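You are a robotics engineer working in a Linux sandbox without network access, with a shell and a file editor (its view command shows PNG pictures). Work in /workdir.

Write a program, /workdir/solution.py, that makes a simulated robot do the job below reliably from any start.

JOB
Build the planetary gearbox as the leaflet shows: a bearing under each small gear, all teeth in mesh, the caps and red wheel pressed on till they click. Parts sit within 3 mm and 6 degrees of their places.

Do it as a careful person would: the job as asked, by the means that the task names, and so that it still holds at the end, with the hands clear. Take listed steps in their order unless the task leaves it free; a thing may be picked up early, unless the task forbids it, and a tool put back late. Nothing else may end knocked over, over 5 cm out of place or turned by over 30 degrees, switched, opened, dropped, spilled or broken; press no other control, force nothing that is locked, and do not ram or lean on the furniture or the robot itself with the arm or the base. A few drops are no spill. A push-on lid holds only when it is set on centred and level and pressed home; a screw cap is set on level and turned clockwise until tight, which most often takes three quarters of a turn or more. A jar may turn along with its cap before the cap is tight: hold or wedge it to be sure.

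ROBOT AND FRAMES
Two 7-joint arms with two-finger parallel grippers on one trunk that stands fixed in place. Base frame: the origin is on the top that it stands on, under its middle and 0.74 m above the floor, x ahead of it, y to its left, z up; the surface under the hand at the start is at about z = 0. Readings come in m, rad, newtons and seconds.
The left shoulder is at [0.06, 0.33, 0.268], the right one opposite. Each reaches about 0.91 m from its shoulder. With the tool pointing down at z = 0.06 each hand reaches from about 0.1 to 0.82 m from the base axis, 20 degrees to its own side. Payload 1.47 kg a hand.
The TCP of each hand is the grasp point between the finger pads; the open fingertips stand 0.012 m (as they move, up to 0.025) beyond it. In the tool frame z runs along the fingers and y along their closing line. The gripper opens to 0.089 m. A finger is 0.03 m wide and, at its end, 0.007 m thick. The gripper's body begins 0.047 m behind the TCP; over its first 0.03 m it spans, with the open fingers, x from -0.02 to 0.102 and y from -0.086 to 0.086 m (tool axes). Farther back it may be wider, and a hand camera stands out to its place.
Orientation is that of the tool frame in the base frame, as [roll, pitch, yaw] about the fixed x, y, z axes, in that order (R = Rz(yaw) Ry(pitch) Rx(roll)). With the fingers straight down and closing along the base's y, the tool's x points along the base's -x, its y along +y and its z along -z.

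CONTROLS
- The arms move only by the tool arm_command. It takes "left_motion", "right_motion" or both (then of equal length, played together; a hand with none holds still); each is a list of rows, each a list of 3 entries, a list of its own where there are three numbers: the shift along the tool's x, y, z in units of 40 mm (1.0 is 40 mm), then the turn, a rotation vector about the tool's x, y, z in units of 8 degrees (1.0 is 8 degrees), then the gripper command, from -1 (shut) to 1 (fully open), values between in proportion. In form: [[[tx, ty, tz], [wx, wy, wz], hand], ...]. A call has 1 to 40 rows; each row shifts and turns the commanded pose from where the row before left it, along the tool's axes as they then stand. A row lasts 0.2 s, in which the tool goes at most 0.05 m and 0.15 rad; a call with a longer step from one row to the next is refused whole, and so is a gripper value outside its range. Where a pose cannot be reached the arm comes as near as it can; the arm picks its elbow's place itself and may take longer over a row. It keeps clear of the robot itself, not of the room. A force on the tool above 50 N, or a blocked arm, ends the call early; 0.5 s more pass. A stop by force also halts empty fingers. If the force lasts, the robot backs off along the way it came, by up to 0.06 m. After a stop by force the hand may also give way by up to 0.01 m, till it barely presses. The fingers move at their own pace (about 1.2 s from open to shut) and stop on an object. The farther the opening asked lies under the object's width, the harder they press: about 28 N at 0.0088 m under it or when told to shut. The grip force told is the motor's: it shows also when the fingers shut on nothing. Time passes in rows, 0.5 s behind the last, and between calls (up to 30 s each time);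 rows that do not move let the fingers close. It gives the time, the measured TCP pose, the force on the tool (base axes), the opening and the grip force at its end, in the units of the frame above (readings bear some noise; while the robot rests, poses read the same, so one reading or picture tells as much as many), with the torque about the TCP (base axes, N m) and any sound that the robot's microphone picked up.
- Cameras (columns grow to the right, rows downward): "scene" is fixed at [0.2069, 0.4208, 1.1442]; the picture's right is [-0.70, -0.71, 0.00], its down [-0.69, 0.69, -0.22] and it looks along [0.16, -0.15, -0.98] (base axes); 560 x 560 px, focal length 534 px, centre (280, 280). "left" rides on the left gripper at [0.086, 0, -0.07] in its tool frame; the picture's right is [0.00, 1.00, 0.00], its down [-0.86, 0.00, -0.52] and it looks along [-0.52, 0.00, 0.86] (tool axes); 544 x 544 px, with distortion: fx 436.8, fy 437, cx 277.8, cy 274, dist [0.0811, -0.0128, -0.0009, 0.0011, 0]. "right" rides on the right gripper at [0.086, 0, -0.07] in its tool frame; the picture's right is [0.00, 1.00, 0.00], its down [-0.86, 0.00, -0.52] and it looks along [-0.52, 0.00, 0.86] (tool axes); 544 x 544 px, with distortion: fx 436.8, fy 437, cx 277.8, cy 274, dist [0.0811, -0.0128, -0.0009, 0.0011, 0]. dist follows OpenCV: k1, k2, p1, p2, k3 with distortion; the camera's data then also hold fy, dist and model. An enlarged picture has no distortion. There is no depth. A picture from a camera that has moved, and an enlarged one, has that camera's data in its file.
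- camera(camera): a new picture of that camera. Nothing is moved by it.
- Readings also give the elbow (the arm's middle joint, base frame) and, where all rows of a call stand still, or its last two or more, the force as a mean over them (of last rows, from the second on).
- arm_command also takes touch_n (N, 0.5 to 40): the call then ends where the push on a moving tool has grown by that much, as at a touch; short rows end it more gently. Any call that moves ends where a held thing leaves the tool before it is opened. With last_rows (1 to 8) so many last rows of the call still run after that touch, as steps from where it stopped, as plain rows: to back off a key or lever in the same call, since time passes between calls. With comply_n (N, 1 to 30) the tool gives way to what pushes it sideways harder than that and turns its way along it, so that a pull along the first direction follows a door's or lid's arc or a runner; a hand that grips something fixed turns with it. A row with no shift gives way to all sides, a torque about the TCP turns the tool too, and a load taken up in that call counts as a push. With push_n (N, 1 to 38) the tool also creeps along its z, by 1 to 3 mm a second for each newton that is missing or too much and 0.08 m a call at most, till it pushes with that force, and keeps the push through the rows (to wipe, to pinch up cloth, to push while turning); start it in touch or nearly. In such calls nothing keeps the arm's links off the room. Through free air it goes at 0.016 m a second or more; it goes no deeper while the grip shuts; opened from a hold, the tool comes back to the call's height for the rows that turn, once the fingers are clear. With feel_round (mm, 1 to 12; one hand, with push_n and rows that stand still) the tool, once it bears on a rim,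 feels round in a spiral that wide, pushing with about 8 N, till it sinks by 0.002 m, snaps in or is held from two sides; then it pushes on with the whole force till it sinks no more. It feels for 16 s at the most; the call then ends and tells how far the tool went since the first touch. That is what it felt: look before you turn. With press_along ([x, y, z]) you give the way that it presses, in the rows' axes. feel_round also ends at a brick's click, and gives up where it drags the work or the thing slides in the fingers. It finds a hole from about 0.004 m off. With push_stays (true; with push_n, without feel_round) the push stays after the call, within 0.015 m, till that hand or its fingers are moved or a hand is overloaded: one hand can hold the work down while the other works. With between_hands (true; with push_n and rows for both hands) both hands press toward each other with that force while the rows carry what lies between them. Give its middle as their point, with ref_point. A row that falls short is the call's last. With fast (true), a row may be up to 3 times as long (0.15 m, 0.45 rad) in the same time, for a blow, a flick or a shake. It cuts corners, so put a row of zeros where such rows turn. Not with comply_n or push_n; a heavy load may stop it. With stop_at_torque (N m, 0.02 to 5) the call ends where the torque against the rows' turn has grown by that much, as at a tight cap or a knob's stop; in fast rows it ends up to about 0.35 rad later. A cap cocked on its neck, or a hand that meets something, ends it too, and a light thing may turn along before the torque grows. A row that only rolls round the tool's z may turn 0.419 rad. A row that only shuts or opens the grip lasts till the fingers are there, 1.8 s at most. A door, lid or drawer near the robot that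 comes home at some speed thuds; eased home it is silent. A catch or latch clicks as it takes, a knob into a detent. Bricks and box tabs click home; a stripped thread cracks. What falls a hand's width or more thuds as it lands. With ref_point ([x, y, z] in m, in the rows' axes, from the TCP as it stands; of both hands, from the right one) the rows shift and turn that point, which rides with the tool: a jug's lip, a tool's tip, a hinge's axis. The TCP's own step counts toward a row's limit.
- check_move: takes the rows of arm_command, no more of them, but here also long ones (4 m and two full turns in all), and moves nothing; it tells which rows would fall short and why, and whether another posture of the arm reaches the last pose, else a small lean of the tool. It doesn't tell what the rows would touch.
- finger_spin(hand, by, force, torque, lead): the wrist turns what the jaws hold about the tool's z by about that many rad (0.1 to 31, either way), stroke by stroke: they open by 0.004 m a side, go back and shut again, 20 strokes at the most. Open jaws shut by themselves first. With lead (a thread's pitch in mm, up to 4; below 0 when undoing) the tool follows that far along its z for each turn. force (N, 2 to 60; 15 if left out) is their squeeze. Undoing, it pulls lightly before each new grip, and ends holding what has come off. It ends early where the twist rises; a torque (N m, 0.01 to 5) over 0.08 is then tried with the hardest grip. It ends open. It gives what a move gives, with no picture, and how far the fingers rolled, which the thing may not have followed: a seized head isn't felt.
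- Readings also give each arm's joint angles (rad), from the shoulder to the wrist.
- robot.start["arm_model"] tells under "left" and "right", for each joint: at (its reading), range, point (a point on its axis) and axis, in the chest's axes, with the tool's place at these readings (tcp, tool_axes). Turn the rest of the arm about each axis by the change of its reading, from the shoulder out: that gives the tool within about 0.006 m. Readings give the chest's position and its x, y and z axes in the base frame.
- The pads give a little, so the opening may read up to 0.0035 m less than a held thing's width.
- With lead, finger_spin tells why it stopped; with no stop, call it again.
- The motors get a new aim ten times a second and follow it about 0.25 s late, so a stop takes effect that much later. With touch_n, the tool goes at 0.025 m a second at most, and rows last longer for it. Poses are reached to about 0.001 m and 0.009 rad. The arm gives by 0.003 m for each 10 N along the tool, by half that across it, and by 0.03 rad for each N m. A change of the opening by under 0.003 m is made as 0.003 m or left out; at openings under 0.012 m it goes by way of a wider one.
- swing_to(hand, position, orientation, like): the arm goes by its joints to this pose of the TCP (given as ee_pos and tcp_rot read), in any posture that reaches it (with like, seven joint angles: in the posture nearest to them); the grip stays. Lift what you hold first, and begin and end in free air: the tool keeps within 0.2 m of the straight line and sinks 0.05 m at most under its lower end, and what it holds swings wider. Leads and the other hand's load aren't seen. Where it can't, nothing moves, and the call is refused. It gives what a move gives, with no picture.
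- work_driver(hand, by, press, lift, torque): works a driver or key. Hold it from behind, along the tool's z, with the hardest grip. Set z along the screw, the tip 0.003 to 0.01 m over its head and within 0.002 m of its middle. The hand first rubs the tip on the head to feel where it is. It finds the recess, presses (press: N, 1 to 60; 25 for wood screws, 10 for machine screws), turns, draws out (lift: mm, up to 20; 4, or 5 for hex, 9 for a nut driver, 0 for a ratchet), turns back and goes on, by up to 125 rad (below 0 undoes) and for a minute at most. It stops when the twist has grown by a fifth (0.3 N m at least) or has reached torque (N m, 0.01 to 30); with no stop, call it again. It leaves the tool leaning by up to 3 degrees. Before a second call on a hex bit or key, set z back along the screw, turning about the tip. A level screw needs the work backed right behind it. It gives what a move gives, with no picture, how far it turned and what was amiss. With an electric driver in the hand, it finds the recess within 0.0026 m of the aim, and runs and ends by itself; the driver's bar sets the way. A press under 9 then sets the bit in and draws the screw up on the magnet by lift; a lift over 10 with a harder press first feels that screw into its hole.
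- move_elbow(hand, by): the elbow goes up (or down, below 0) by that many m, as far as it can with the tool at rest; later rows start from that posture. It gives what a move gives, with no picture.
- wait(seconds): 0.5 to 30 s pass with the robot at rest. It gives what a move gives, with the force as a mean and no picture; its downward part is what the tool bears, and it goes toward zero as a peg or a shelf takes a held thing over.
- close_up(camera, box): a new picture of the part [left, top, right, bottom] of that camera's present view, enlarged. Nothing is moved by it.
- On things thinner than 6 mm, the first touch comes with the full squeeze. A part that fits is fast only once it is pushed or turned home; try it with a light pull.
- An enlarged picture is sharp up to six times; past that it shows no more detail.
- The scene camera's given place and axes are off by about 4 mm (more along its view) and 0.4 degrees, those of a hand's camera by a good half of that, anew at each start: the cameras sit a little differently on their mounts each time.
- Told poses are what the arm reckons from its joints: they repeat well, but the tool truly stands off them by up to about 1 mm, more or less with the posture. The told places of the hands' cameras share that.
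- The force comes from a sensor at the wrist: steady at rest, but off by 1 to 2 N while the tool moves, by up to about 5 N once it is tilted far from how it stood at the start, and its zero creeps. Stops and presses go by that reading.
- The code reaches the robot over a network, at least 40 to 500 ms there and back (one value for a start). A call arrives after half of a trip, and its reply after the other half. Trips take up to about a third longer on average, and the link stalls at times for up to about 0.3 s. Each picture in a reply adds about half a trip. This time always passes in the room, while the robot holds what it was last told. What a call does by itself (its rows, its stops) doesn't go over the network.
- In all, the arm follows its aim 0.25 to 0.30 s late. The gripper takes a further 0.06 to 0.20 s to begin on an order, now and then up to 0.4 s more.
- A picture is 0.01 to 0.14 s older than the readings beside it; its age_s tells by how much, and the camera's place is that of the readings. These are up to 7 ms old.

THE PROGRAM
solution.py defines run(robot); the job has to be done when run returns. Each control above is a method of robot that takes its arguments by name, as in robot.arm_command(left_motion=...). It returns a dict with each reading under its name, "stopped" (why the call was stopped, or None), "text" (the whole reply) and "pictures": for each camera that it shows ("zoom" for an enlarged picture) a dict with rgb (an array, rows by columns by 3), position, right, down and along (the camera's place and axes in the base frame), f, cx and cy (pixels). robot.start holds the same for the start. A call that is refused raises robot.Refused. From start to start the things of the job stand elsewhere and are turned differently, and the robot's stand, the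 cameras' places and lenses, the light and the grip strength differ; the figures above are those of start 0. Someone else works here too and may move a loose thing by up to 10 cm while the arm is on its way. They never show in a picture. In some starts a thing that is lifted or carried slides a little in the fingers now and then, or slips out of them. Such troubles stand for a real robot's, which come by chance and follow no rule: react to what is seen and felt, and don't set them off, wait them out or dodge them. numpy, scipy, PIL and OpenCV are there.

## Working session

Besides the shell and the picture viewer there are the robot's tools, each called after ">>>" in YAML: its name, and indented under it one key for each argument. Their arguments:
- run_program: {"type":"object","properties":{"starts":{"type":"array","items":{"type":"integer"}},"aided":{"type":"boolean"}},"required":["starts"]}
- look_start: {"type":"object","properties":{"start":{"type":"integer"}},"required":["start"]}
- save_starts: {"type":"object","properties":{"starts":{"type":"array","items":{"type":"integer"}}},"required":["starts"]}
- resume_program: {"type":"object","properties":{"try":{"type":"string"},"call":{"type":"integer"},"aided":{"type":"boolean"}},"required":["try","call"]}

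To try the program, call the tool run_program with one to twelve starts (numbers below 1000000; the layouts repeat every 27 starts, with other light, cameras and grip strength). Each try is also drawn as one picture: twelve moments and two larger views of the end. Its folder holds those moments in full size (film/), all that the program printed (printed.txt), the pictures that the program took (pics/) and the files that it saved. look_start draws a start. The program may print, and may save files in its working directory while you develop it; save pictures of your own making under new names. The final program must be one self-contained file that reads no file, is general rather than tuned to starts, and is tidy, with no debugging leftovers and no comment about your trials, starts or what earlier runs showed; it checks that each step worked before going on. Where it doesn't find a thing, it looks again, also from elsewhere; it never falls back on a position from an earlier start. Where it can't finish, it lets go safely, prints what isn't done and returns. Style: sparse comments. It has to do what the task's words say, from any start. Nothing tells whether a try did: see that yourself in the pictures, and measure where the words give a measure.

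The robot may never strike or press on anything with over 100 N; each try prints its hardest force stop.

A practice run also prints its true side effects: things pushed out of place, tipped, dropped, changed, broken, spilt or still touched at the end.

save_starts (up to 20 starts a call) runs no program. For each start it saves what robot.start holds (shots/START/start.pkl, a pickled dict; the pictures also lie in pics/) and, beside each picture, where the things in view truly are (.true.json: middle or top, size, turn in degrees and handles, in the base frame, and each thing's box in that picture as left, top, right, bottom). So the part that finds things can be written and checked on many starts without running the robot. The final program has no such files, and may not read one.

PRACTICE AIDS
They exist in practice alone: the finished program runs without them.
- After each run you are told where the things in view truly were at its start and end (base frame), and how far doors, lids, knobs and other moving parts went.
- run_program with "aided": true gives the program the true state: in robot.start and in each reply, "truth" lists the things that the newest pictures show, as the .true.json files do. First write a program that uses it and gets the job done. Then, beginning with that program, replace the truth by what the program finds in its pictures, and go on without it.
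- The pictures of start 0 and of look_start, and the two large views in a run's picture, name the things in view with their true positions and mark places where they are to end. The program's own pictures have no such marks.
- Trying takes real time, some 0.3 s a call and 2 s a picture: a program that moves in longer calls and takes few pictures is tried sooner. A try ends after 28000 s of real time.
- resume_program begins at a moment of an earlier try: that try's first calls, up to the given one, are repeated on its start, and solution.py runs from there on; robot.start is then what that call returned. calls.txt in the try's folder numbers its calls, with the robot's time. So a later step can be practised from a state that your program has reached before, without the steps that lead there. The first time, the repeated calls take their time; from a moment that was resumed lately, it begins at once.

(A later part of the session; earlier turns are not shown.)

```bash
    for T in (thing.pose, *thing.others):
        guess = Thing(thing.kind, T)
        if lean_of(T) < DEG and thing.kind != 'cover':
            T, quality = fit_standing(view, guess, screens)
            fits.append((quality + .04, T))
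        if not fits or fits[-1][0] < SURE_FIT or lean_of(T) > DEG or thing.kind == 'cover':
            fits.append(fit_askew(view, guess, screens, .25 if unsure else .1)[::-1])
        if not unsure and fits[-1][0] > SURE_FIT:
            break
    quality, T = max(fits, key=lambda fit: fit[0])
    log('measured', thing.kind, Thing(thing.kind, T).middle / MM, 'yaw', yaw_of(T) / DEG, 'lean', lean_of(T) / DEG, 'n', len(fits), 'q', quality)
    if quality > GOOD_FIT:
        thing.pose, thing.others, thing.measured = T, (), True
        if lean_of(T) > DEG:
            settle(view, thing)
    return quality > GOOD_FIT


def measure_load(arm, view, reach):
    """Fits the held thing anew, as it may have slid or swivelled between the pads."""
    tool, load = arm.tool_in(view), arm.load
    spin = .05 if KINDS[load.kind].pitch else FIXED
    held = Thing(load.kind, tool @ load.pose)
    axes = held.pose[:3, :3] @ flat(0, 0, 0, yaw_of(inverse(load.pose)))[:3, :3]
    axes = np.c_[np.cross(tool[:3, 1], axes[:, 2]), tool[:3, 1], axes[:, 2]]
    fit = Fit(view, held.shape, held.pose, (reach, .7 * MM, reach, .01, min(20 * reach, .2), spin), arm.screens(view)[:1],
              axes, apply(tool, arm.hold.at))
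    turns = [turn + (0, swivel, 0) for turn in own_turns(load.kind, .6 * reach / load.shape.radius)
             for swivel in span(30 * reach, .1)]
    T, quality = fit.solve((reach, .6 * MM, reach), turns, max(.6 * MM, .1 * reach))
    if quality < GOOD_FIT:
        log('in hand LOST', quality)
        return False
    load.pose = inverse(tool) @ T
    # Distance is what a picture tells worst, so the height at which it was taken counts more, unless it has slid.
    slid = load.middle - Thing(load.kind, inverse(arm.hold.tool)).middle
    ray, up = unit(load.middle - apply(inverse(tool), view.eye)), load.pose[:3, 2]
    log('in hand', slid / MM, turn_of(load.pose @ arm.hold.tool) / DEG, 'ray', slid @ ray / MM, 'q', quality)
    if norm(slid) < .0025 and load.kind not in LARGE:
        load.pose = shifted(load.pose, -.6 * (slid @ up) * (ray @ up) / max((ray @ up) ** 2, .5) * ray)
    return True


def fit_base(table, arm, view, reach=.005, turn=.03, step=MM):
    base = table.base
    spread = (reach, reach, .3 * MM if arm.calibrated else .003, .001, .001, turn)
    fit = Fit(view, base.shape, level(base.pose), spread, screens_for(table, arm, view, base))
    return fit.solve((reach, reach, 0), yaws(turn, 10 * step), step, 4)


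def locate_base(table, arm):
    """Brings the base's pose up to date from where the hand is; gives the picture."""
    view = arm.look()
    T, quality = fit_base(table, arm, view)
    change = inverse(table.base.pose) @ T
    log('base', change[:3, 3] / MM, turn_of(change) / MM, 'z', T[2, 3] / MM, 'q', quality)
    if quality < GOOD_FIT:
        seek_base(table, arm)
        raise Trouble('the base was not where it had been')
    table.move_base(T)
    return view


def seek_base(table, arm):
    """Looks for the base from higher up, all round where it stood."""
    arm.rise(.14)
    view, last, fits = arm.look(), level(table.base.pose), []
    for place in grid(span(.1, .05), span(.1, .05), [0]):
        table.move_base(shifted(last, place))
        fits.append(fit_base(table, arm, view, .028, .6, 4 * MM))
    T, quality = max(fits, key=lambda fit: fit[1])
    log('sought', T[:3, 3] / MM, yaw_of(T) / DEG, 'q', quality)
    table.move_base(T if quality > GOOD_FIT else last)
    table.loose = [t for t in table.loose if not table.on_base(t.middle)]


def read_gears(table, arm, view):
    """Brings the turns of the sun and the planets up to date, as far as their teeth show."""
    for gear in (t for t in table.built if t.kind in GEARS):
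        screens = screens_for(table, arm, view, gear)
        teeth = Shape(gear_teeth(), gear.shape.drums, gear.shape.sides[:0])
        if len(visible_edges(view, teeth, gear.pose, screens)) > 40:
            fit = Fit(view, teeth, gear.pose, (.5 * MM, .5 * MM, .4 * MM, .003, .003, .3), screens)
            T, quality = fit.solve(turns=own_turns(gear.kind))
            if quality > GOOD_FIT:
                gear.pose = gear.pose @ flat(0, 0, 0, yaw_of(inverse(gear.pose) @ T))


def orient_base(table, arm):
    """Finds the bare base's turn, of which only the pins tell the quarter."""
    base, spread = table.base, (.01, .01, .01, .01, .01, .1)
    table.travel(arm, table.random.permutation(lookouts(table, arm, base, 3))[0])
    view = table.observe(arm)
    rough, _ = Fit(view, base.shape, base.pose, spread, arm.screens(view)).solve((.014, .014, .01), yaws(.15, .025), 2 * MM, 6)
    pins = Shape(base.shape.edges[norm(base.shape.edges[:, :2]) < .05], base.shape.drums, base.shape.sides[:4])
    quarters = [rough @ flat(0, 0, 0, i * np.pi / 2) for i in range(4)]
    quality = [Fit(view, pins, T, [MM] * 3 + [.003] * 3, arm.screens(view)).refine(np.zeros(6), .3 * MM)[0] for T in quarters]
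    log('orient', rough[:3, 3] / MM, np.array(quality))
    second, best = np.sort(quality)[-2:]
    if best > .5 and best > second + .1:
        base.pose, base.measured = level(quarters[np.argmax(quality)]), True


def lookouts(table, arm, thing, least):
    """Poses over a thing with the camera on all the sides that the arm allows, at least so many."""
    inward = unit((arm.chain.shoulder - thing.middle) * (1, 1, 0))
    for offset in (0, .04, -.04, .08, -.08, .13, -.13):
        tips = thing.middle * (1, 1, 0) + offset * inward + (.13 + abs(offset)) * UP
        tools = np.array([tool_at(tips, yaw, gap=WIDE_OPEN) for yaw in np.arange(24) * 15 * DEG])
        q, fine = arm.chain.solve(tools)
        fine &= table.gaps(arm, q, arm.body(), [])[0] > .025
        fine &= [arm.lens.inside(arm.sight(tool).project(thing.middle), 90) for tool in tools]
        if fine.sum() >= least:
            return tools[fine][np.argsort(q[fine, 6] * -np.sign(arm.joints[6] + 1e-9))]
    raise Trouble(f'the {arm.hand} hand cannot look down on the {thing.kind}')


def calibrate(table, arm, thing):
    """Looks at one thing from several sides; what does not agree is the error of the camera's mount."""
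    large, tools, seen = thing.kind in LARGE, lookouts(table, arm, thing, 10), []
    for i in np.linspace(0, len(tools) - 1, 5).astype(int):
        if len(seen) < 4 or len(tools) < 20:
            with contextlib.suppress(Trouble):
                table.travel(arm, tools[i])
                view = arm.look() if large else arm.zoom(thing.middle, thing.size + .015)
                spread = (.01, .01, .01, .01, .01, .05 if KINDS[thing.kind].pitch else FIXED)
                fit = Fit(view, thing.shape, thing.pose, spread, screens_for(table, arm, view, thing))
                T, quality = fit.solve((.012, .012, .012), own_turns(thing.kind, .03 if thing.measured else .1, 1.5 * MM), 1.5 * MM, 6)
                log('  calib', T[:3, 3] / MM, quality)
                if quality > GOOD_FIT + .1:
                    seen.append((view.told, inverse(view.frame) @ T))
                    thing.pose, thing.measured = level(T, thing.pose[2, 3]), True

    def misfit(x):
        mount, true = pose(x[:3], x[3:6]), thing.pose @ pose(x[6:9], x[9:])
        errors = [inverse(true) @ told @ mount @ T for told, T in seen]
        return np.r_[np.ravel([(E[:3, 3] / (.2 * MM), turn_of(E) * large / .002) for E in errors]),
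                     x[:3] / (.0025, .0025, .005), x[3:6] / .004, (true[2, 3] - thing.pose[2, 3]) / (.3 * MM), x[9:] / (.004, .004, 1)]

    if len(seen) >= 3:
        x = least_squares(misfit, np.zeros(12), x_scale=MM).x
        log('calibrated', arm.hand, thing.kind, len(seen), x / MM, 'rms', np.sqrt((misfit(x) ** 2).mean()))
        if (misfit(x) ** 2).mean() < 1.5:
            arm.mount, arm.calibrated = pose(x[:3], x[3:6]), True
            thing.pose = thing.pose @ flat(*x[6:8], 0, x[11])


# ---------------------------------------------------------------- ways to hold a thing

HOVER = .12
PICK_SLACK, PLACE_SLACK = .013, .005
PITCHES = np.array([0, 15, -15, 30, -30, 38, -38, 45, -45, 55]) * DEG


@dataclass
class Hold:
    """The tool in the thing's frame, the gripped point in the tool's, the width there, and the turn after which it repeats."""
    tool: np.ndarray
    at: np.ndarray
    width: float
    step: float

    def tools(self, T):
        axis = T[:3, 2] if lean_of(T) < TIPPED else UP
        return np.array([turned(T @ self.tool, a * axis, T[:3, 3]) for a in np.arange(0, 2 * np.pi - 1e-6, self.step)])


def pinch(at, yaw, pitch, width, step=15 * DEG):
    """The fingertips come down to the point; leaning about its closing line, the tool grips with their low corner."""
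    inset = min(1.6 * MM / max(abs(np.tan(pitch)), 1e-9), .015)
    tool = tool_at(at + inset * abs(np.sin(pitch)) * UP, yaw, pitch, width) @ pose((np.sign(pitch) * (.015 - inset), 0, 0))
    return Hold(tool, apply(inverse(tool), at + .004 * UP), width, step)


def holds(kind, pitch):
    spec = KINDS[kind]
    if kind == 'ring':
        wall = (.066 - spec.width / 2) * heading(5 * DEG) + spec.tips * UP
        return [pinch(wall, side * 90 * DEG + 5 * DEG, pitch, spec.width, spec.pitch) for side in (-1, 1)]
    if kind in GEARS:
        # On the flats of its hub a gear does not turn as the fingers shut.
        return [pinch(spec.tips * UP, turn * DEG, pitch, spec.width, spec.pitch) for turn in ((7.5, 22.5) if pitch else (7.5,))]
    return [pinch(spec.tips * UP, 0, pitch, spec.width, spec.pitch if kind == 'cover' else 15 * DEG)]


def righting_holds(thing):
    """Holds with which a turn about the closing line stands a fallen thing up, or lays one on its side that is upside down."""
    lean, top = lean_of(thing.pose), np.arctan2(*thing.pose[1::-1, 2])
    turn = min(lean, 100 * DEG) if lean < 135 * DEG else lean - 90 * DEG
    width = .038 if thing.kind in GEARS else KINDS[thing.kind].width
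    waist = apply(thing.pose, (.007 if thing.kind in GEARS else .6 * thing.shape.height) * UP)
    corner = np.r_[waist[:2], max(waist[2] - .007, thing.bottom + .0015)]
    for share in (.65, .55, -.45, .45, -.35):
        for toward in [top] if lean < 170 * DEG else np.arange(12) * 30 * DEG:
            hold = pinch(corner, toward + np.pi * (share > 0), share * turn, width, 2 * np.pi)
            after = turned(thing.pose, turn * heading(toward - np.pi / 2) * (1 if lean < 170 * DEG else -1))
            yield replace(hold, tool=inverse(thing.pose) @ hold.tool), after


def hover_over(tool):
    """The tool raised till what it holds is clear of all that stands on the table."""
    return raised(tool, max(HOVER - tool[2, 3], .06))


def best_tool(table, arm, hold, T, but, slack, near=None, least=-1):
    """The roomiest way for the arm to apply the hold to a thing at T: a score and the tool's pose, or None."""
    tools = hold.tools(T)
    if near is not None:
        tools = tools[norm(turn_of(tools @ inverse(near))) < np.clip(.6 * hold.step, .4, 1)]
    if not len(tools) or apart(T[:3, 3], arm.chain.shoulder) > 1:
        return None
    q, fine = arm.chain.solve(np.concatenate([tools, [hover_over(tool) for tool in tools]]))
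    fine = fine.reshape(2, -1).all(0) & (abs(np.subtract(*q.reshape(2, -1, 7))).max(1) < 1)
    if not fine.any():
        return None
    q = q.reshape(2, -1, 7)[:, fine]
    body = gripper_balls(min(hold.width + slack, WIDE_OPEN))
    room, things, _ = (g.reshape(2, -1).min(0) for g in table.gaps(arm, q.reshape(-1, 7), body, table.things(but)))
    floor = table.gaps(arm, q[0], body[body[:, 2] < -.02], [])[2]
    score = np.minimum(room / .035, 1) + np.minimum(things / .005, 1) - .03 * abs(q[1, :, 6])
    if near is not None:
        score -= .3 * norm(turn_of(tools[fine] @ inverse(near)))
    score[(room < 0) | (things < .3 * MM) | (floor < .008)] = -1
    return (score.max(), tools[fine][score.argmax()]) if score.max() > least else None


def free_spots(table, thing, count=25):
    """Bare places with room for the thing and the fingers, nearest the way to the base first."""
    need = thing.shape.radius + .035
    size = 2 * int(np.ceil(need / .02)) + 1
    bare = cv2.erode(table.bare.reshape(len(CELLS[0]), -1).astype(np.uint8), cv2.getStructuringElement(cv2.MORPH_ELLIPSE, (size, size)))
    spots = table.cells[bare.ravel() > 0]
    for other in table.things(thing):
        spots = spots[apart(spots, other.middle) > need + other.shape.radius + (.03 if other is table.base else 0)]
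    spots = spots[np.argsort(apart(spots, table.base.middle) + .5 * apart(spots, thing.middle))]
    chosen = []
    for spot in spots:
        if len(chosen) < count and all(apart(spot, other) > .045 for other in chosen):
            chosen.append(spot)
    return chosen


def resting_places(table, arm, thing, hold, attitude):
    """Poses with that attitude in which the arm can well set the thing down."""
    for spot in free_spots(table, thing):
        placed = Thing(thing.kind, attitude)
        T = shifted(attitude, spot - np.r_[placed.middle[:2], placed.bottom])
        if best_tool(table, arm, replace(hold, step=min(hold.step, 90 * DEG)), T, thing, PICK_SLACK, least=1.7):
            yield T


def plan(table, things, seat):
    """Which thing an arm takes and how; and where to set it down first, if no hold serves for both ends."""
    kind, standing = things[0].kind, [t for t in things if not t.tipped]
    for least, pitches in itertools.product((1.25, -1), (PITCHES[:1], PITCHES[:3], PITCHES)) if standing else ():
        finishers = [(arm, hold, found[0] - abs(pitch)) for pitch in pitches for arm in table.arms for hold in holds(kind, pitch)
                     if (found := best_tool(table, arm, hold, seat, things[0], PLACE_SLACK, least=least))]
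        direct = [(score + found[0], thing, arm, hold, found[1]) for thing in standing for arm, hold, score in finishers
                  if (found := best_tool(table, arm, hold, thing.pose, thing, PICK_SLACK, least=least))]
        if direct:
            return *max(direct, key=lambda d: d[0] - .2 * apart(d[2].aim[:3, 3], d[1].middle))[1:], None
        for thing, pitch, arm in itertools.product(standing if finishers else (), PITCHES, table.arms):
            for hold in holds(kind, pitch):
                hold.step = hold.step if kind in LARGE else 5 * DEG
                found = best_tool(table, arm, hold, thing.pose, thing, PICK_SLACK, least=least)
                for T in resting_places(table, arm, thing, hold, level(thing.pose)) if found else ():
                    if any(best_tool(table, a, h, T, thing, PICK_SLACK, least=1.7) for a, h, _ in finishers):
                        return thing, arm, hold, found[1], T
    for least, thing in itertools.product((1.25, -1), (t for t in things if t.tipped and kind not in LARGE)):
        for (hold, after), arm in itertools.product(righting_holds(thing), table.arms):
            found = best_tool(table, arm, hold, thing.pose, thing, PICK_SLACK, least=least)
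            for T in resting_places(table, arm, thing, hold, after) if found else ():
                return thing, arm, hold, found[1], T
    raise Trouble(f'there is no way to bring the {kind} to its place')


# ---------------------------------------------------------------- taking and setting

def pick(table, arm, thing, hold, tool):
    arm.open(hold.width + PICK_SLACK)
    table.travel(arm, hover_over(tool))
    expected = replace(thing)
    table.observe(arm)
    if thing not in table.loose or apart(thing.middle, expected.middle) > .025:
        raise Trouble(f'the {thing.kind} is no longer there')
    if not measure(table, arm, thing):
        table.loose.remove(thing)
        raise Trouble(f'what looked like a {thing.kind} is none')
    if (thing.tipped or expected.tipped) and norm(turn_of(thing.pose @ inverse(expected.pose))) > 8 * DEG:
        raise Trouble(f'the {thing.kind} lies otherwise than it seemed')
    if not arm.calibrated and lean_of(thing.pose) < DEG:
        here = arm.aim
        with contextlib.suppress(Trouble):
            calibrate(table, arm, thing)
        table.travel(arm, here)
    found = best_tool(table, arm, hold, thing.pose, thing, PICK_SLACK, arm.aim)
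    if not found:
        raise Trouble(f'there is no room to take the {thing.kind}')
    tool = found[1]
    above = raised(tool, 2 * (thing.middle[2] - thing.bottom) + .006)
    arm.follow(line(arm.aim, above, .01)[:-1])
    arm.follow(line(arm.aim, above, .004) + line(above, tool, .003), touch_n=6)
    if (arm.tool - tool)[2, 3] > .003:
        thing.measured = False
        raise Trouble(f'the fingers met something above the {thing.kind}')
    arm.open(0)
    log('closed', arm.gap / MM, (arm.tool - tool)[:3, 3] / MM, arm.read('wrist_force'))
    if not -.005 < arm.gap - hold.width < .003:
        arm.open(hold.width + PICK_SLACK)
        raise Trouble(f'the {thing.kind} is not between the fingers')
    table.loose.remove(thing)
    tool = shifted(tool, (arm.tool - tool)[:3, 3])
    arm.hold = replace(hold, tool=inverse(thing.pose) @ tool, step=min(hold.step, 90 * DEG) if hold.step < 6 else 15 * DEG)
    arm.load = Thing(thing.kind, inverse(arm.hold.tool))
    lift(arm)
    check_load(arm)


def lift(arm):
    clear = raised(arm.aim, .014)
    arm.follow(line(arm.aim, clear, .004) + line(clear, hover_over(arm.aim), .015))


def check_load(arm):
    if not arm.holding:
        raise Trouble(f'the {arm.load.kind} has slipped out')


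def let_go(arm, slack):
    arm.open(arm.hold.width + slack)
    arm.load = None
    lift(arm)


def carry(table, arm, T, slack):
    found = best_tool(table, arm, arm.hold, T, None, slack)
    if not found:
        raise Trouble(f'there is no room for the {arm.load.kind}')
    table.travel(arm, hover_over(found[1]))
    check_load(arm)


def tool_for(arm, T):
    """The tool's pose that brings the load to T, or to the nearest pose that is as good."""
    off = yaw_of(inverse(T) @ arm.aim @ arm.load.pose)
    pitch = KINDS[arm.load.kind].pitch if arm.load.kind != 'wheel' else 0
    return T @ flat(0, 0, 0, off - wrap(off, pitch) if pitch else off) @ inverse(arm.load.pose)


def lower(arm, tool, start, force):
    """Goes down till the load touches, slowly from the start height on; gives the height that is left."""
    slow = raised(tool, min(start, (arm.aim - tool)[2, 3]))
    arm.follow(line(arm.aim, slow, .003) + line(slow, raised(tool, -.004), .0012), touch_n=force)
    return (arm.tool - tool)[2, 3]


def set_down(table, arm, T):
    """Sets the load on a bare place, upright if it is held nearly so."""
    carry(table, arm, T, PICK_SLACK)
    view = table.observe(arm)
    measure_load(arm, view, .005) or measure_load(arm, view, .012)
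    thing = Thing(arm.load.kind, arm.aim @ arm.load.pose, .001, measured=True)
    if any(apart(t.middle, thing.middle) < t.shape.radius + thing.shape.radius + .015 for t in table.things()):
        raise Trouble('something lies on the bare place')
    if not thing.tipped:
        thing.pose = turned(thing.pose, np.cross(thing.pose[:3, 2], UP))
    thing.pose = raised(thing.pose, -thing.bottom)
    tool = thing.pose @ inverse(arm.load.pose)
    fingers = carried(tool, gripper_balls(arm.gap))
    tool = raised(tool, max(-(fingers[:, 2] - fingers[:, 3]).min(), 0))
    arm.slide(raised(tool, .03), .012)
    height = lower(arm, tool, .005, 5)
    log('set down', height / MM, 'drop', (tool @ arm.load.pose - thing.pose)[2, 3] / MM)
    check_load(arm)
    if height > .006:
        raise Trouble('something lies on the bare place')
    arm.rise(MM)
    let_go(arm, PICK_SLACK)
    thing.measured = thing.kind != table.dropped
    table.loose.append(thing)


def put_aside(table, arm):
    held = Thing(arm.load.kind, arm.aim @ arm.load.pose)
    for T in itertools.islice(resting_places(table, arm, held, arm.hold, held.pose if held.tipped else level(held.pose)), 1):
        return set_down(table, arm, T)
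    raise Trouble(f'there is no place to set the {held.kind} down')
E
cat > dev/p9_job.py <<'E'


# ---------------------------------------------------------------- the job

@dataclass
class Step:
    """at: the seat on the base. entry: the height above it of the first touch. caught: below this it cannot fall off."""
    kind: str
    at: np.ndarray
    entry: float
    caught: float


STEPS = ([Step('bearing', p + .014 * UP, .013, .008) for p in PINS]
         + [Step('sun', .014 * UP, .008, .005)]
         + [Step('planet', p + .014 * UP, .014, .005) for p in PINS[1:]]
         + [Step('ring', .012 * UP, .016, .008)]
         + [Step('spacer', p + .012 * UP, .048, .036) for p in POSTS]
         + [Step('cover', .041 * UP, .023, .012)]
         + [Step('cap', p + .05 * UP, .010, .005) for p in POSTS]
         + [Step('wheel', .052 * UP, .012, .006)])
ATTEMPTS = 24


def seat_of(table, step):
    """Where the part belongs, turned so that its teeth meet the gaps of the gears already there."""
    turns = lambda kind: np.array([yaw_of(t.pose) - yaw_of(table.base.pose) for t in table.built if t.kind == kind])
    turn = 0.
    if step.kind == 'planet':
        turn = GEAR_PITCH / 2 - turns('sun')[0]
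    elif step.kind == 'ring':
        turn = np.angle(np.exp(12j * turns('planet')).mean()) / 36 + RING_PITCH / 2
    return table.base.pose @ flat(*step.at, turn)


def line_up(table, arm, step):
    """Brings the load just over its seat; gives the tool's pose for the seat."""
    carry(table, arm, seat_of(table, step), PLACE_SLACK)
    view = locate_base(table, arm)
    if step.kind in ('planet', 'ring'):
        read_gears(table, arm, view)
    seat = seat_of(table, step)
    seen = measure_load(arm, view, .005) or measure_load(arm, view, .012)
    tool = tool_for(arm, seat)
    fingers = carried(tool[None], gripper_balls(arm.gap))
    if not seen or lean_of(arm.aim @ arm.load.pose) > 15 * DEG or gap_to_things(fingers, table.things())[0] < -MM:
        raise Trouble(f'the {step.kind} does not sit well in the fingers')
    arm.slide(raised(tool, step.entry + .007), .008)
    check_load(arm)
    held = Thing(step.kind, arm.aim @ arm.load.pose)
    view = arm.zoom(held.middle, held.size + .004)
    if not measure_load(arm, view, .002):
        raise Trouble(f'the {step.kind} does not sit well in the fingers')
    # The arm strays a little from its aim, and about half of that lasts.
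    stray = (arm.tool_in(view) - arm.aim)[:3, 3]
    return shifted(tool_for(arm, seat), -.5 * stray)


def insert(table, arm, step, misses):
    """Sets the load on its seat; after a miss, the aim is varied a little."""
    tool = shifted(line_up(table, arm, step), .7 * MM * (misses > 1) * heading(2.4 * misses))
    height = lower(arm, tool, step.entry + .003, 5)
    log('lowered', height / MM, tool[:3, :3].T @ (arm.tool - tool)[:3, 3] / MM, tool[:3, :3].T @ arm.read('wrist_force'))
    for _ in range(3):
        before = height
        if .002 < height < step.entry - .001:
            height = lower(arm, tool, height, 9)
            log('  again', height / MM, tool[:3, :3].T @ (arm.tool - tool)[:3, 3] / MM, tool[:3, :3].T @ arm.read('wrist_force'))
        if before - height < .001:
            break
    check_load(arm)
    if not -.003 < height < step.caught:
        raise Trouble(f'the {step.kind} does not go in')
    seat = seat_of(table, step)
    part = Thing(step.kind, seat @ flat(0, 0, 0, yaw_of(inverse(seat) @ arm.aim @ arm.load.pose)))
    let_go(arm, PLACE_SLACK)
    return part


def inspect(table, arm, part, step):
    """Checks that the part is down on its seat. If not, it counts as loose again."""
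    view = arm.zoom(part.middle, part.size + .008)
    spin = .1 if KINDS[part.kind].pitch else FIXED
    fit = Fit(view, part.shape, part.pose, (.001, .001, .006, .04, .04, spin), screens_for(table, arm, view, part))
    T, quality = fit.solve((.0018, .0018, .006), own_turns(part.kind), keep=5)
    change = inverse(part.pose) @ T
    log('seated', change[:3, 3] / MM, turn_of(change) / DEG, 'q', quality)
    too_high = change[2, 3] > .002 + step.caught * (part.kind in PRESSED)
    if quality < GOOD_FIT or norm(change[:2, 3]) > .004 or lean_of(change) > 4 * DEG or too_high:
        table.dropped = part.kind
        if quality > GOOD_FIT:
            table.loose.append(Thing(part.kind, T, measured=True))
        else:
            table.lost_at = part.middle
        raise Trouble(f'the {part.kind} is not in its place')
    part.pose = part.pose @ flat(0, 0, 0, yaw_of(change))


def press(table, arm, part):
    """Presses a part with the shut fingertips till it clicks."""
    choices = itertools.product((1.25, -1), PITCHES, ((arm, arm.aim), (arm, None), (table.other(arm), None)))
    for least, pitch, (arm, near) in choices:
        if found := best_tool(table, arm, pinch(part.shape.height * UP, 0, pitch, 0.), part.pose, part, 0., near, least):
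            break
    else:
        raise Trouble(f'there is no room to press the {part.kind}')
    tool, clicks = found[1], table.clicks()
    if near is None or apart(arm.aim[:3, 3], tool[:3, 3]) > .04:
        table.travel(arm, raised(tool, .04))
    arm.slide(raised(tool, .025), .01)
    arm.open(0)
    arm.slide(raised(tool, .01), .005)
    for options in ({'touch_n': 20}, {'touch_n': 38}, {}):
        arm.slide(raised(tool, -.02), .001, **options)
        log('pressed', (arm.tool - tool)[:3, 3] / MM, arm.reply.get('heard'))
        if table.clicks() > clicks:
            break
    arm.rise(.04)


def recover(table):
    """Notes a load that is gone, and brings the hands up into free air."""
    for arm in table.arms:
        if arm.load and not arm.holding:
            log('LOST', arm.load.kind, arm.tool[:3, 3] / MM)
            table.dropped, table.lost_at, arm.load = arm.load.kind, arm.tool[:3, 3] * (1, 1, 0), None
        if arm.aim[2, 3] < HOVER - .005:
            clear = raised(arm.aim, min(HOVER - arm.aim[2, 3], .014))
            arm.follow(line(arm.aim, clear, .003) + line(clear, raised(arm.aim, HOVER - arm.aim[2, 3]), .01))


def fetch(table, step):
    """Takes the step's part, or brings it a stage nearer to that. One that lies on the base comes first."""
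    unbuilt = KINDS[step.kind].count - sum(t.kind == step.kind for t in table.built)
    table.search({step.kind: 1 if table.lost_at is None else unbuilt}, table.lost_at)
    table.lost_at = None
    things = [t for t in table.loose if t.kind == step.kind]
    if not things:
        table.dropped = step.kind
        raise Trouble(f'no {step.kind} is to be seen')
    try:
        thing, arm, hold, tool, spot = plan(table, [t for t in things if table.on_base(t.middle)] or things, seat_of(table, step))
    except Trouble:
        table.barred.clear()
        table.loose = [t for t in table.loose if t not in things]
        raise
    log('plan', arm.hand, thing.middle / MM, spot is not None, 'pitch', lean_of(tool @ DOWN) / DEG, 'lean', lean_of(thing.pose) / DEG)
    pick(table, arm, thing, hold, tool)
    if spot is not None:
        set_down(table, arm, spot)
    return spot is None


def do_step(table, step):
    """Gets one part into its place. A hold that has failed three times is given up for a new one."""
    part, misses, why, ready = None, 0, 'it took too many attempts', False
    for attempt in range(ATTEMPTS):
        log('----', step.kind, attempt)
        try:
            if table.holder() and (not ready or misses and misses % 3 == 0):
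                ready = False
                put_aside(table, table.holder())
                misses += misses > 0
            if not part:
                ready = bool(table.holder()) or fetch(table, step)
                if not ready:
                    continue
                arm, clicks, misses = table.holder(), table.clicks(), misses + 1
                placed = insert(table, arm, step, misses - 1)
                inspect(table, arm, placed, step)
                table.built.append(part := placed)
            if step.kind in GEARS:
                read_gears(table, arm, arm.look())
            if step.kind in PRESSED and table.clicks() == clicks:
                press(table, arm, part)
                if table.clicks() == clicks:
                    raise Trouble(f'the {step.kind} does not click')
            return table.barred.clear()
        except Trouble as trouble:
            log('TROUBLE', trouble)
            why = trouble
            recover(table)
    raise Trouble(why)


def prepare(table):
    """Finds the parts and the base's turn, and corrects the hand cameras on the largest things in their reach."""
    table.search({kind: spec.count for kind, spec in KINDS.items()})
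    for attempt in range(8):
        if table.base and not table.base.measured:
            arms = sorted(table.arms, key=lambda a: abs(apart(a.chain.shoulder, table.base.middle) - .42))
            with contextlib.suppress(Trouble):
                orient_base(table, arms[attempt % 2])
        if table.base and table.base.measured:
            break
        if not table.base or attempt % 2:
            near, table.base = table.base and table.base.middle, None
            table.search({'base': 1}, near)
    else:
        raise Trouble('the base is not to be seen')
    for arm, thing in itertools.product(arms, [table.base] + [t for t in table.loose if t.kind == 'ring']):
        if not arm.calibrated:
            with contextlib.suppress(Trouble):
                calibrate(table, arm, thing)
    table.barred.clear()


def withdraw(table):
    """Sets down what is still held, and takes the hands away from the work."""
    table.barred.clear()
    for _ in range(3):
        recover(table)
        with contextlib.suppress(Trouble):
            if table.holder():
                put_aside(table, table.holder())
    for arm in table.arms if table.base else ():
        table.park(arm, np.array([[*table.base.middle, .15]]))


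def run(robot):
    table, done = Table(robot), 0
    try:
        prepare(table)
        for step in STEPS:
            do_step(table, step)
            done += 1
        print('The gearbox is built.')
    except Trouble as trouble:
        print(f'Stopped, as {trouble}. Not done:', ', '.join(step.kind for step in STEPS[done:]))
    withdraw(table)
E
python - <<'E'
exec(open('/workdir/tmp/ed.py').read())
sub('p7',"""    def other(self, arm):""","""    def clicks(self):
        return sum(arm.clicks for arm in self.arms)

    def other(self, arm):""")
s=open('/workdir/tmp/t_move.py').read().replace("hover_over(tool,thing.pose)","hover_over(tool)"); open('/workdir/tmp/t_move.py','w').write(s)
s=open('/workdir/dev/e_log.py').read()
s=s.replace("""    if 'TROUBLE' in text:
        print(_state['calls'], text[:150])
""","""    if 'TROUBLE' in text:
        _state['n'] = _state.get('n', 0) + 1
        if _state['n'] < 4:
            print(_state['calls'], text[8:70])
        t = _state.get('table')
        if t is not None and _state['n'] < 12:
            pickle.dump(dict(leaflet=t.room.leaflet, bare=t.bare, barred=t.barred, dropped=t.dropped, wood=t.wood,
                             things=[[(x.kind, x.pose) for x in xs if x] for xs in ([t.base], t.built, t.loose)],
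                             arms=[(a.joints, a.gap, a.mount, a.load and (a.load.kind, a.load.pose)) for a in t.arms]),
                        open(f"t{_state['calls']}.pkl", 'wb'))


_prepare = prepare


def prepare(table):
    _state['table'] = table
    _prepare(table)
""")
open('/workdir/dev/e_log.py','w').write(s)
E
dev/build.sh dev/e_log.py; python -m pyflakes solution.py 2>/dev/null | head
export OMP_NUM_THREADS=1 OPENBLAS_NUM_THREADS=1; (timeout 560 python tmp/t_move.py $(seq 0 2 26) > tmp/m0.txt 2>&1 &  timeout 560 python tmp/t_move.py $(seq 1 2 26) > tmp/m1.txt 2>&1; wait); cat tmp/m?.txt | wc -l; sort -n tmp/m0.txt tmp/m1.txt | sed 's/?+//g' | grep -E "\{|!|Err|NOP|^23|swings -" | cut -c1-200
```

```text
2021 solution.py
27
1 l l lr l l l lr l l l l r15 l45r r r+     | 20 s 78 swings -1 
14 l l l l l l l r l r r l r r r+     | 8 s 52 swings -1 
15 l l l l l45l l l l l l r r r r r+     | 7 s 37 swings -1 
23 r r r r r l r l15l l l l15l l30l r45r r l+     | 13 s 56 swings 14 
24 l l l l l l l l l r r l ? l r+ r15r+    | 9 s 53 swings -5 
26 l l l l l l l l l l r r15r ? r l+ r15l+    | 15 s 60 swings -7 {'travel: the right arm is in the way'}
```

```bash
cd /workdir; ls; ls dev tmp runs | head -150; wc -l dev/p*.py solution.py; cat dev/build.sh
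```

```text
__pycache__
dev
pics
runs
shots
solution.py
start0
tmp
dev:
build.sh
cam.py
colours.py
dims.py
dims2.py
e_log.py
e_probe.py
e_survey.py
insp.py
leaf.pkl
mont.py
p1_geometry.py
p2_parts.py
p3_arms.py
p4_views.py
p5_finding.py
p6_control.py
p7_table.py
p8_skills.py
p9_job.py
replay.py
x0.py
x1.py

runs:
003_start16
004_start16
005_start16
006_start22
007_start16
008_start0
008_start3
008_start8
009_start28
009_start29
009_start31
009_start32
009_start33
009_start34
009_start36
009_start37
010_start22
011_start13
011_start21
011_start22
012_start54
012_start55
012_start56
012_start57
012_start58
012_start59
012_start60
012_start62
012_start65
012_start66
012_start67
012_start69
013_start1
013_start16
013_start19

tmp:
S.pkl
a.png
an.py
an2.py
c.py
col.py
col2.py
d_base0.png
d_base1.png
d_base2.png
d_base3.png
d_base4.png
d_base5.png
d_base6.png
d_base7.png
d_bearing0.png
d_bearing1.png
d_bearing2.png
d_cap0.png
d_cap1.png
d_cover0.png
d_cover1.png
d_cover2.png
d_planet0.png
d_planet1.png
d_planet2.png
d_ring0.png
d_ring1.png
d_ring2.png
d_spacer0.png
d_spacer1.png
d_sun0.png
d_sun1.png
d_sun2.png
d_wheel0.png
d_wheel1.png
dev_012
ds.py
ed.py
ev.py
fake.py
g.py
i1.py
lay.png
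lay.py
leaf.py
leaf2.py
leafT.png
log.txt
m0.txt
m1.txt
mounts.pkl
o1
o1.txt
o2
o2.txt
pr.py
pr2.py
pr3.py
pr4.py
pr5.py
pr6.py
rect.py
scenes0.png
scenes1.png
scenes2.png
t1.py
t10.py
t2.py
t20.py
t21.py
t22.py
t23.py
t24.py
t3.py
t4.py
t5.py
t6.py
t7.py
t8.py
t9.py
t_leaf.py
t_leaf2.py
t_leaf3.py
t_move.py
t_plan.py
v1.py
   103 dev/p1_geometry.py
   192 dev/p2_parts.py
   191 dev/p3_arms.py
   192 dev/p4_views.py
   182 dev/p5_finding.py
   133 dev/p6_control.py
   303 dev/p7_table.py
   434 dev/p8_skills.py
   230 dev/p9_job.py
  2021 solution.py
  3981 total
#!/bin/bash
# build.sh [extra file]: final program, or with a dev-only tail
cd /workdir; cat dev/p[0-9]_*.py "$@" > solution.py; python -m py_compile solution.py && wc -l solution.py
```

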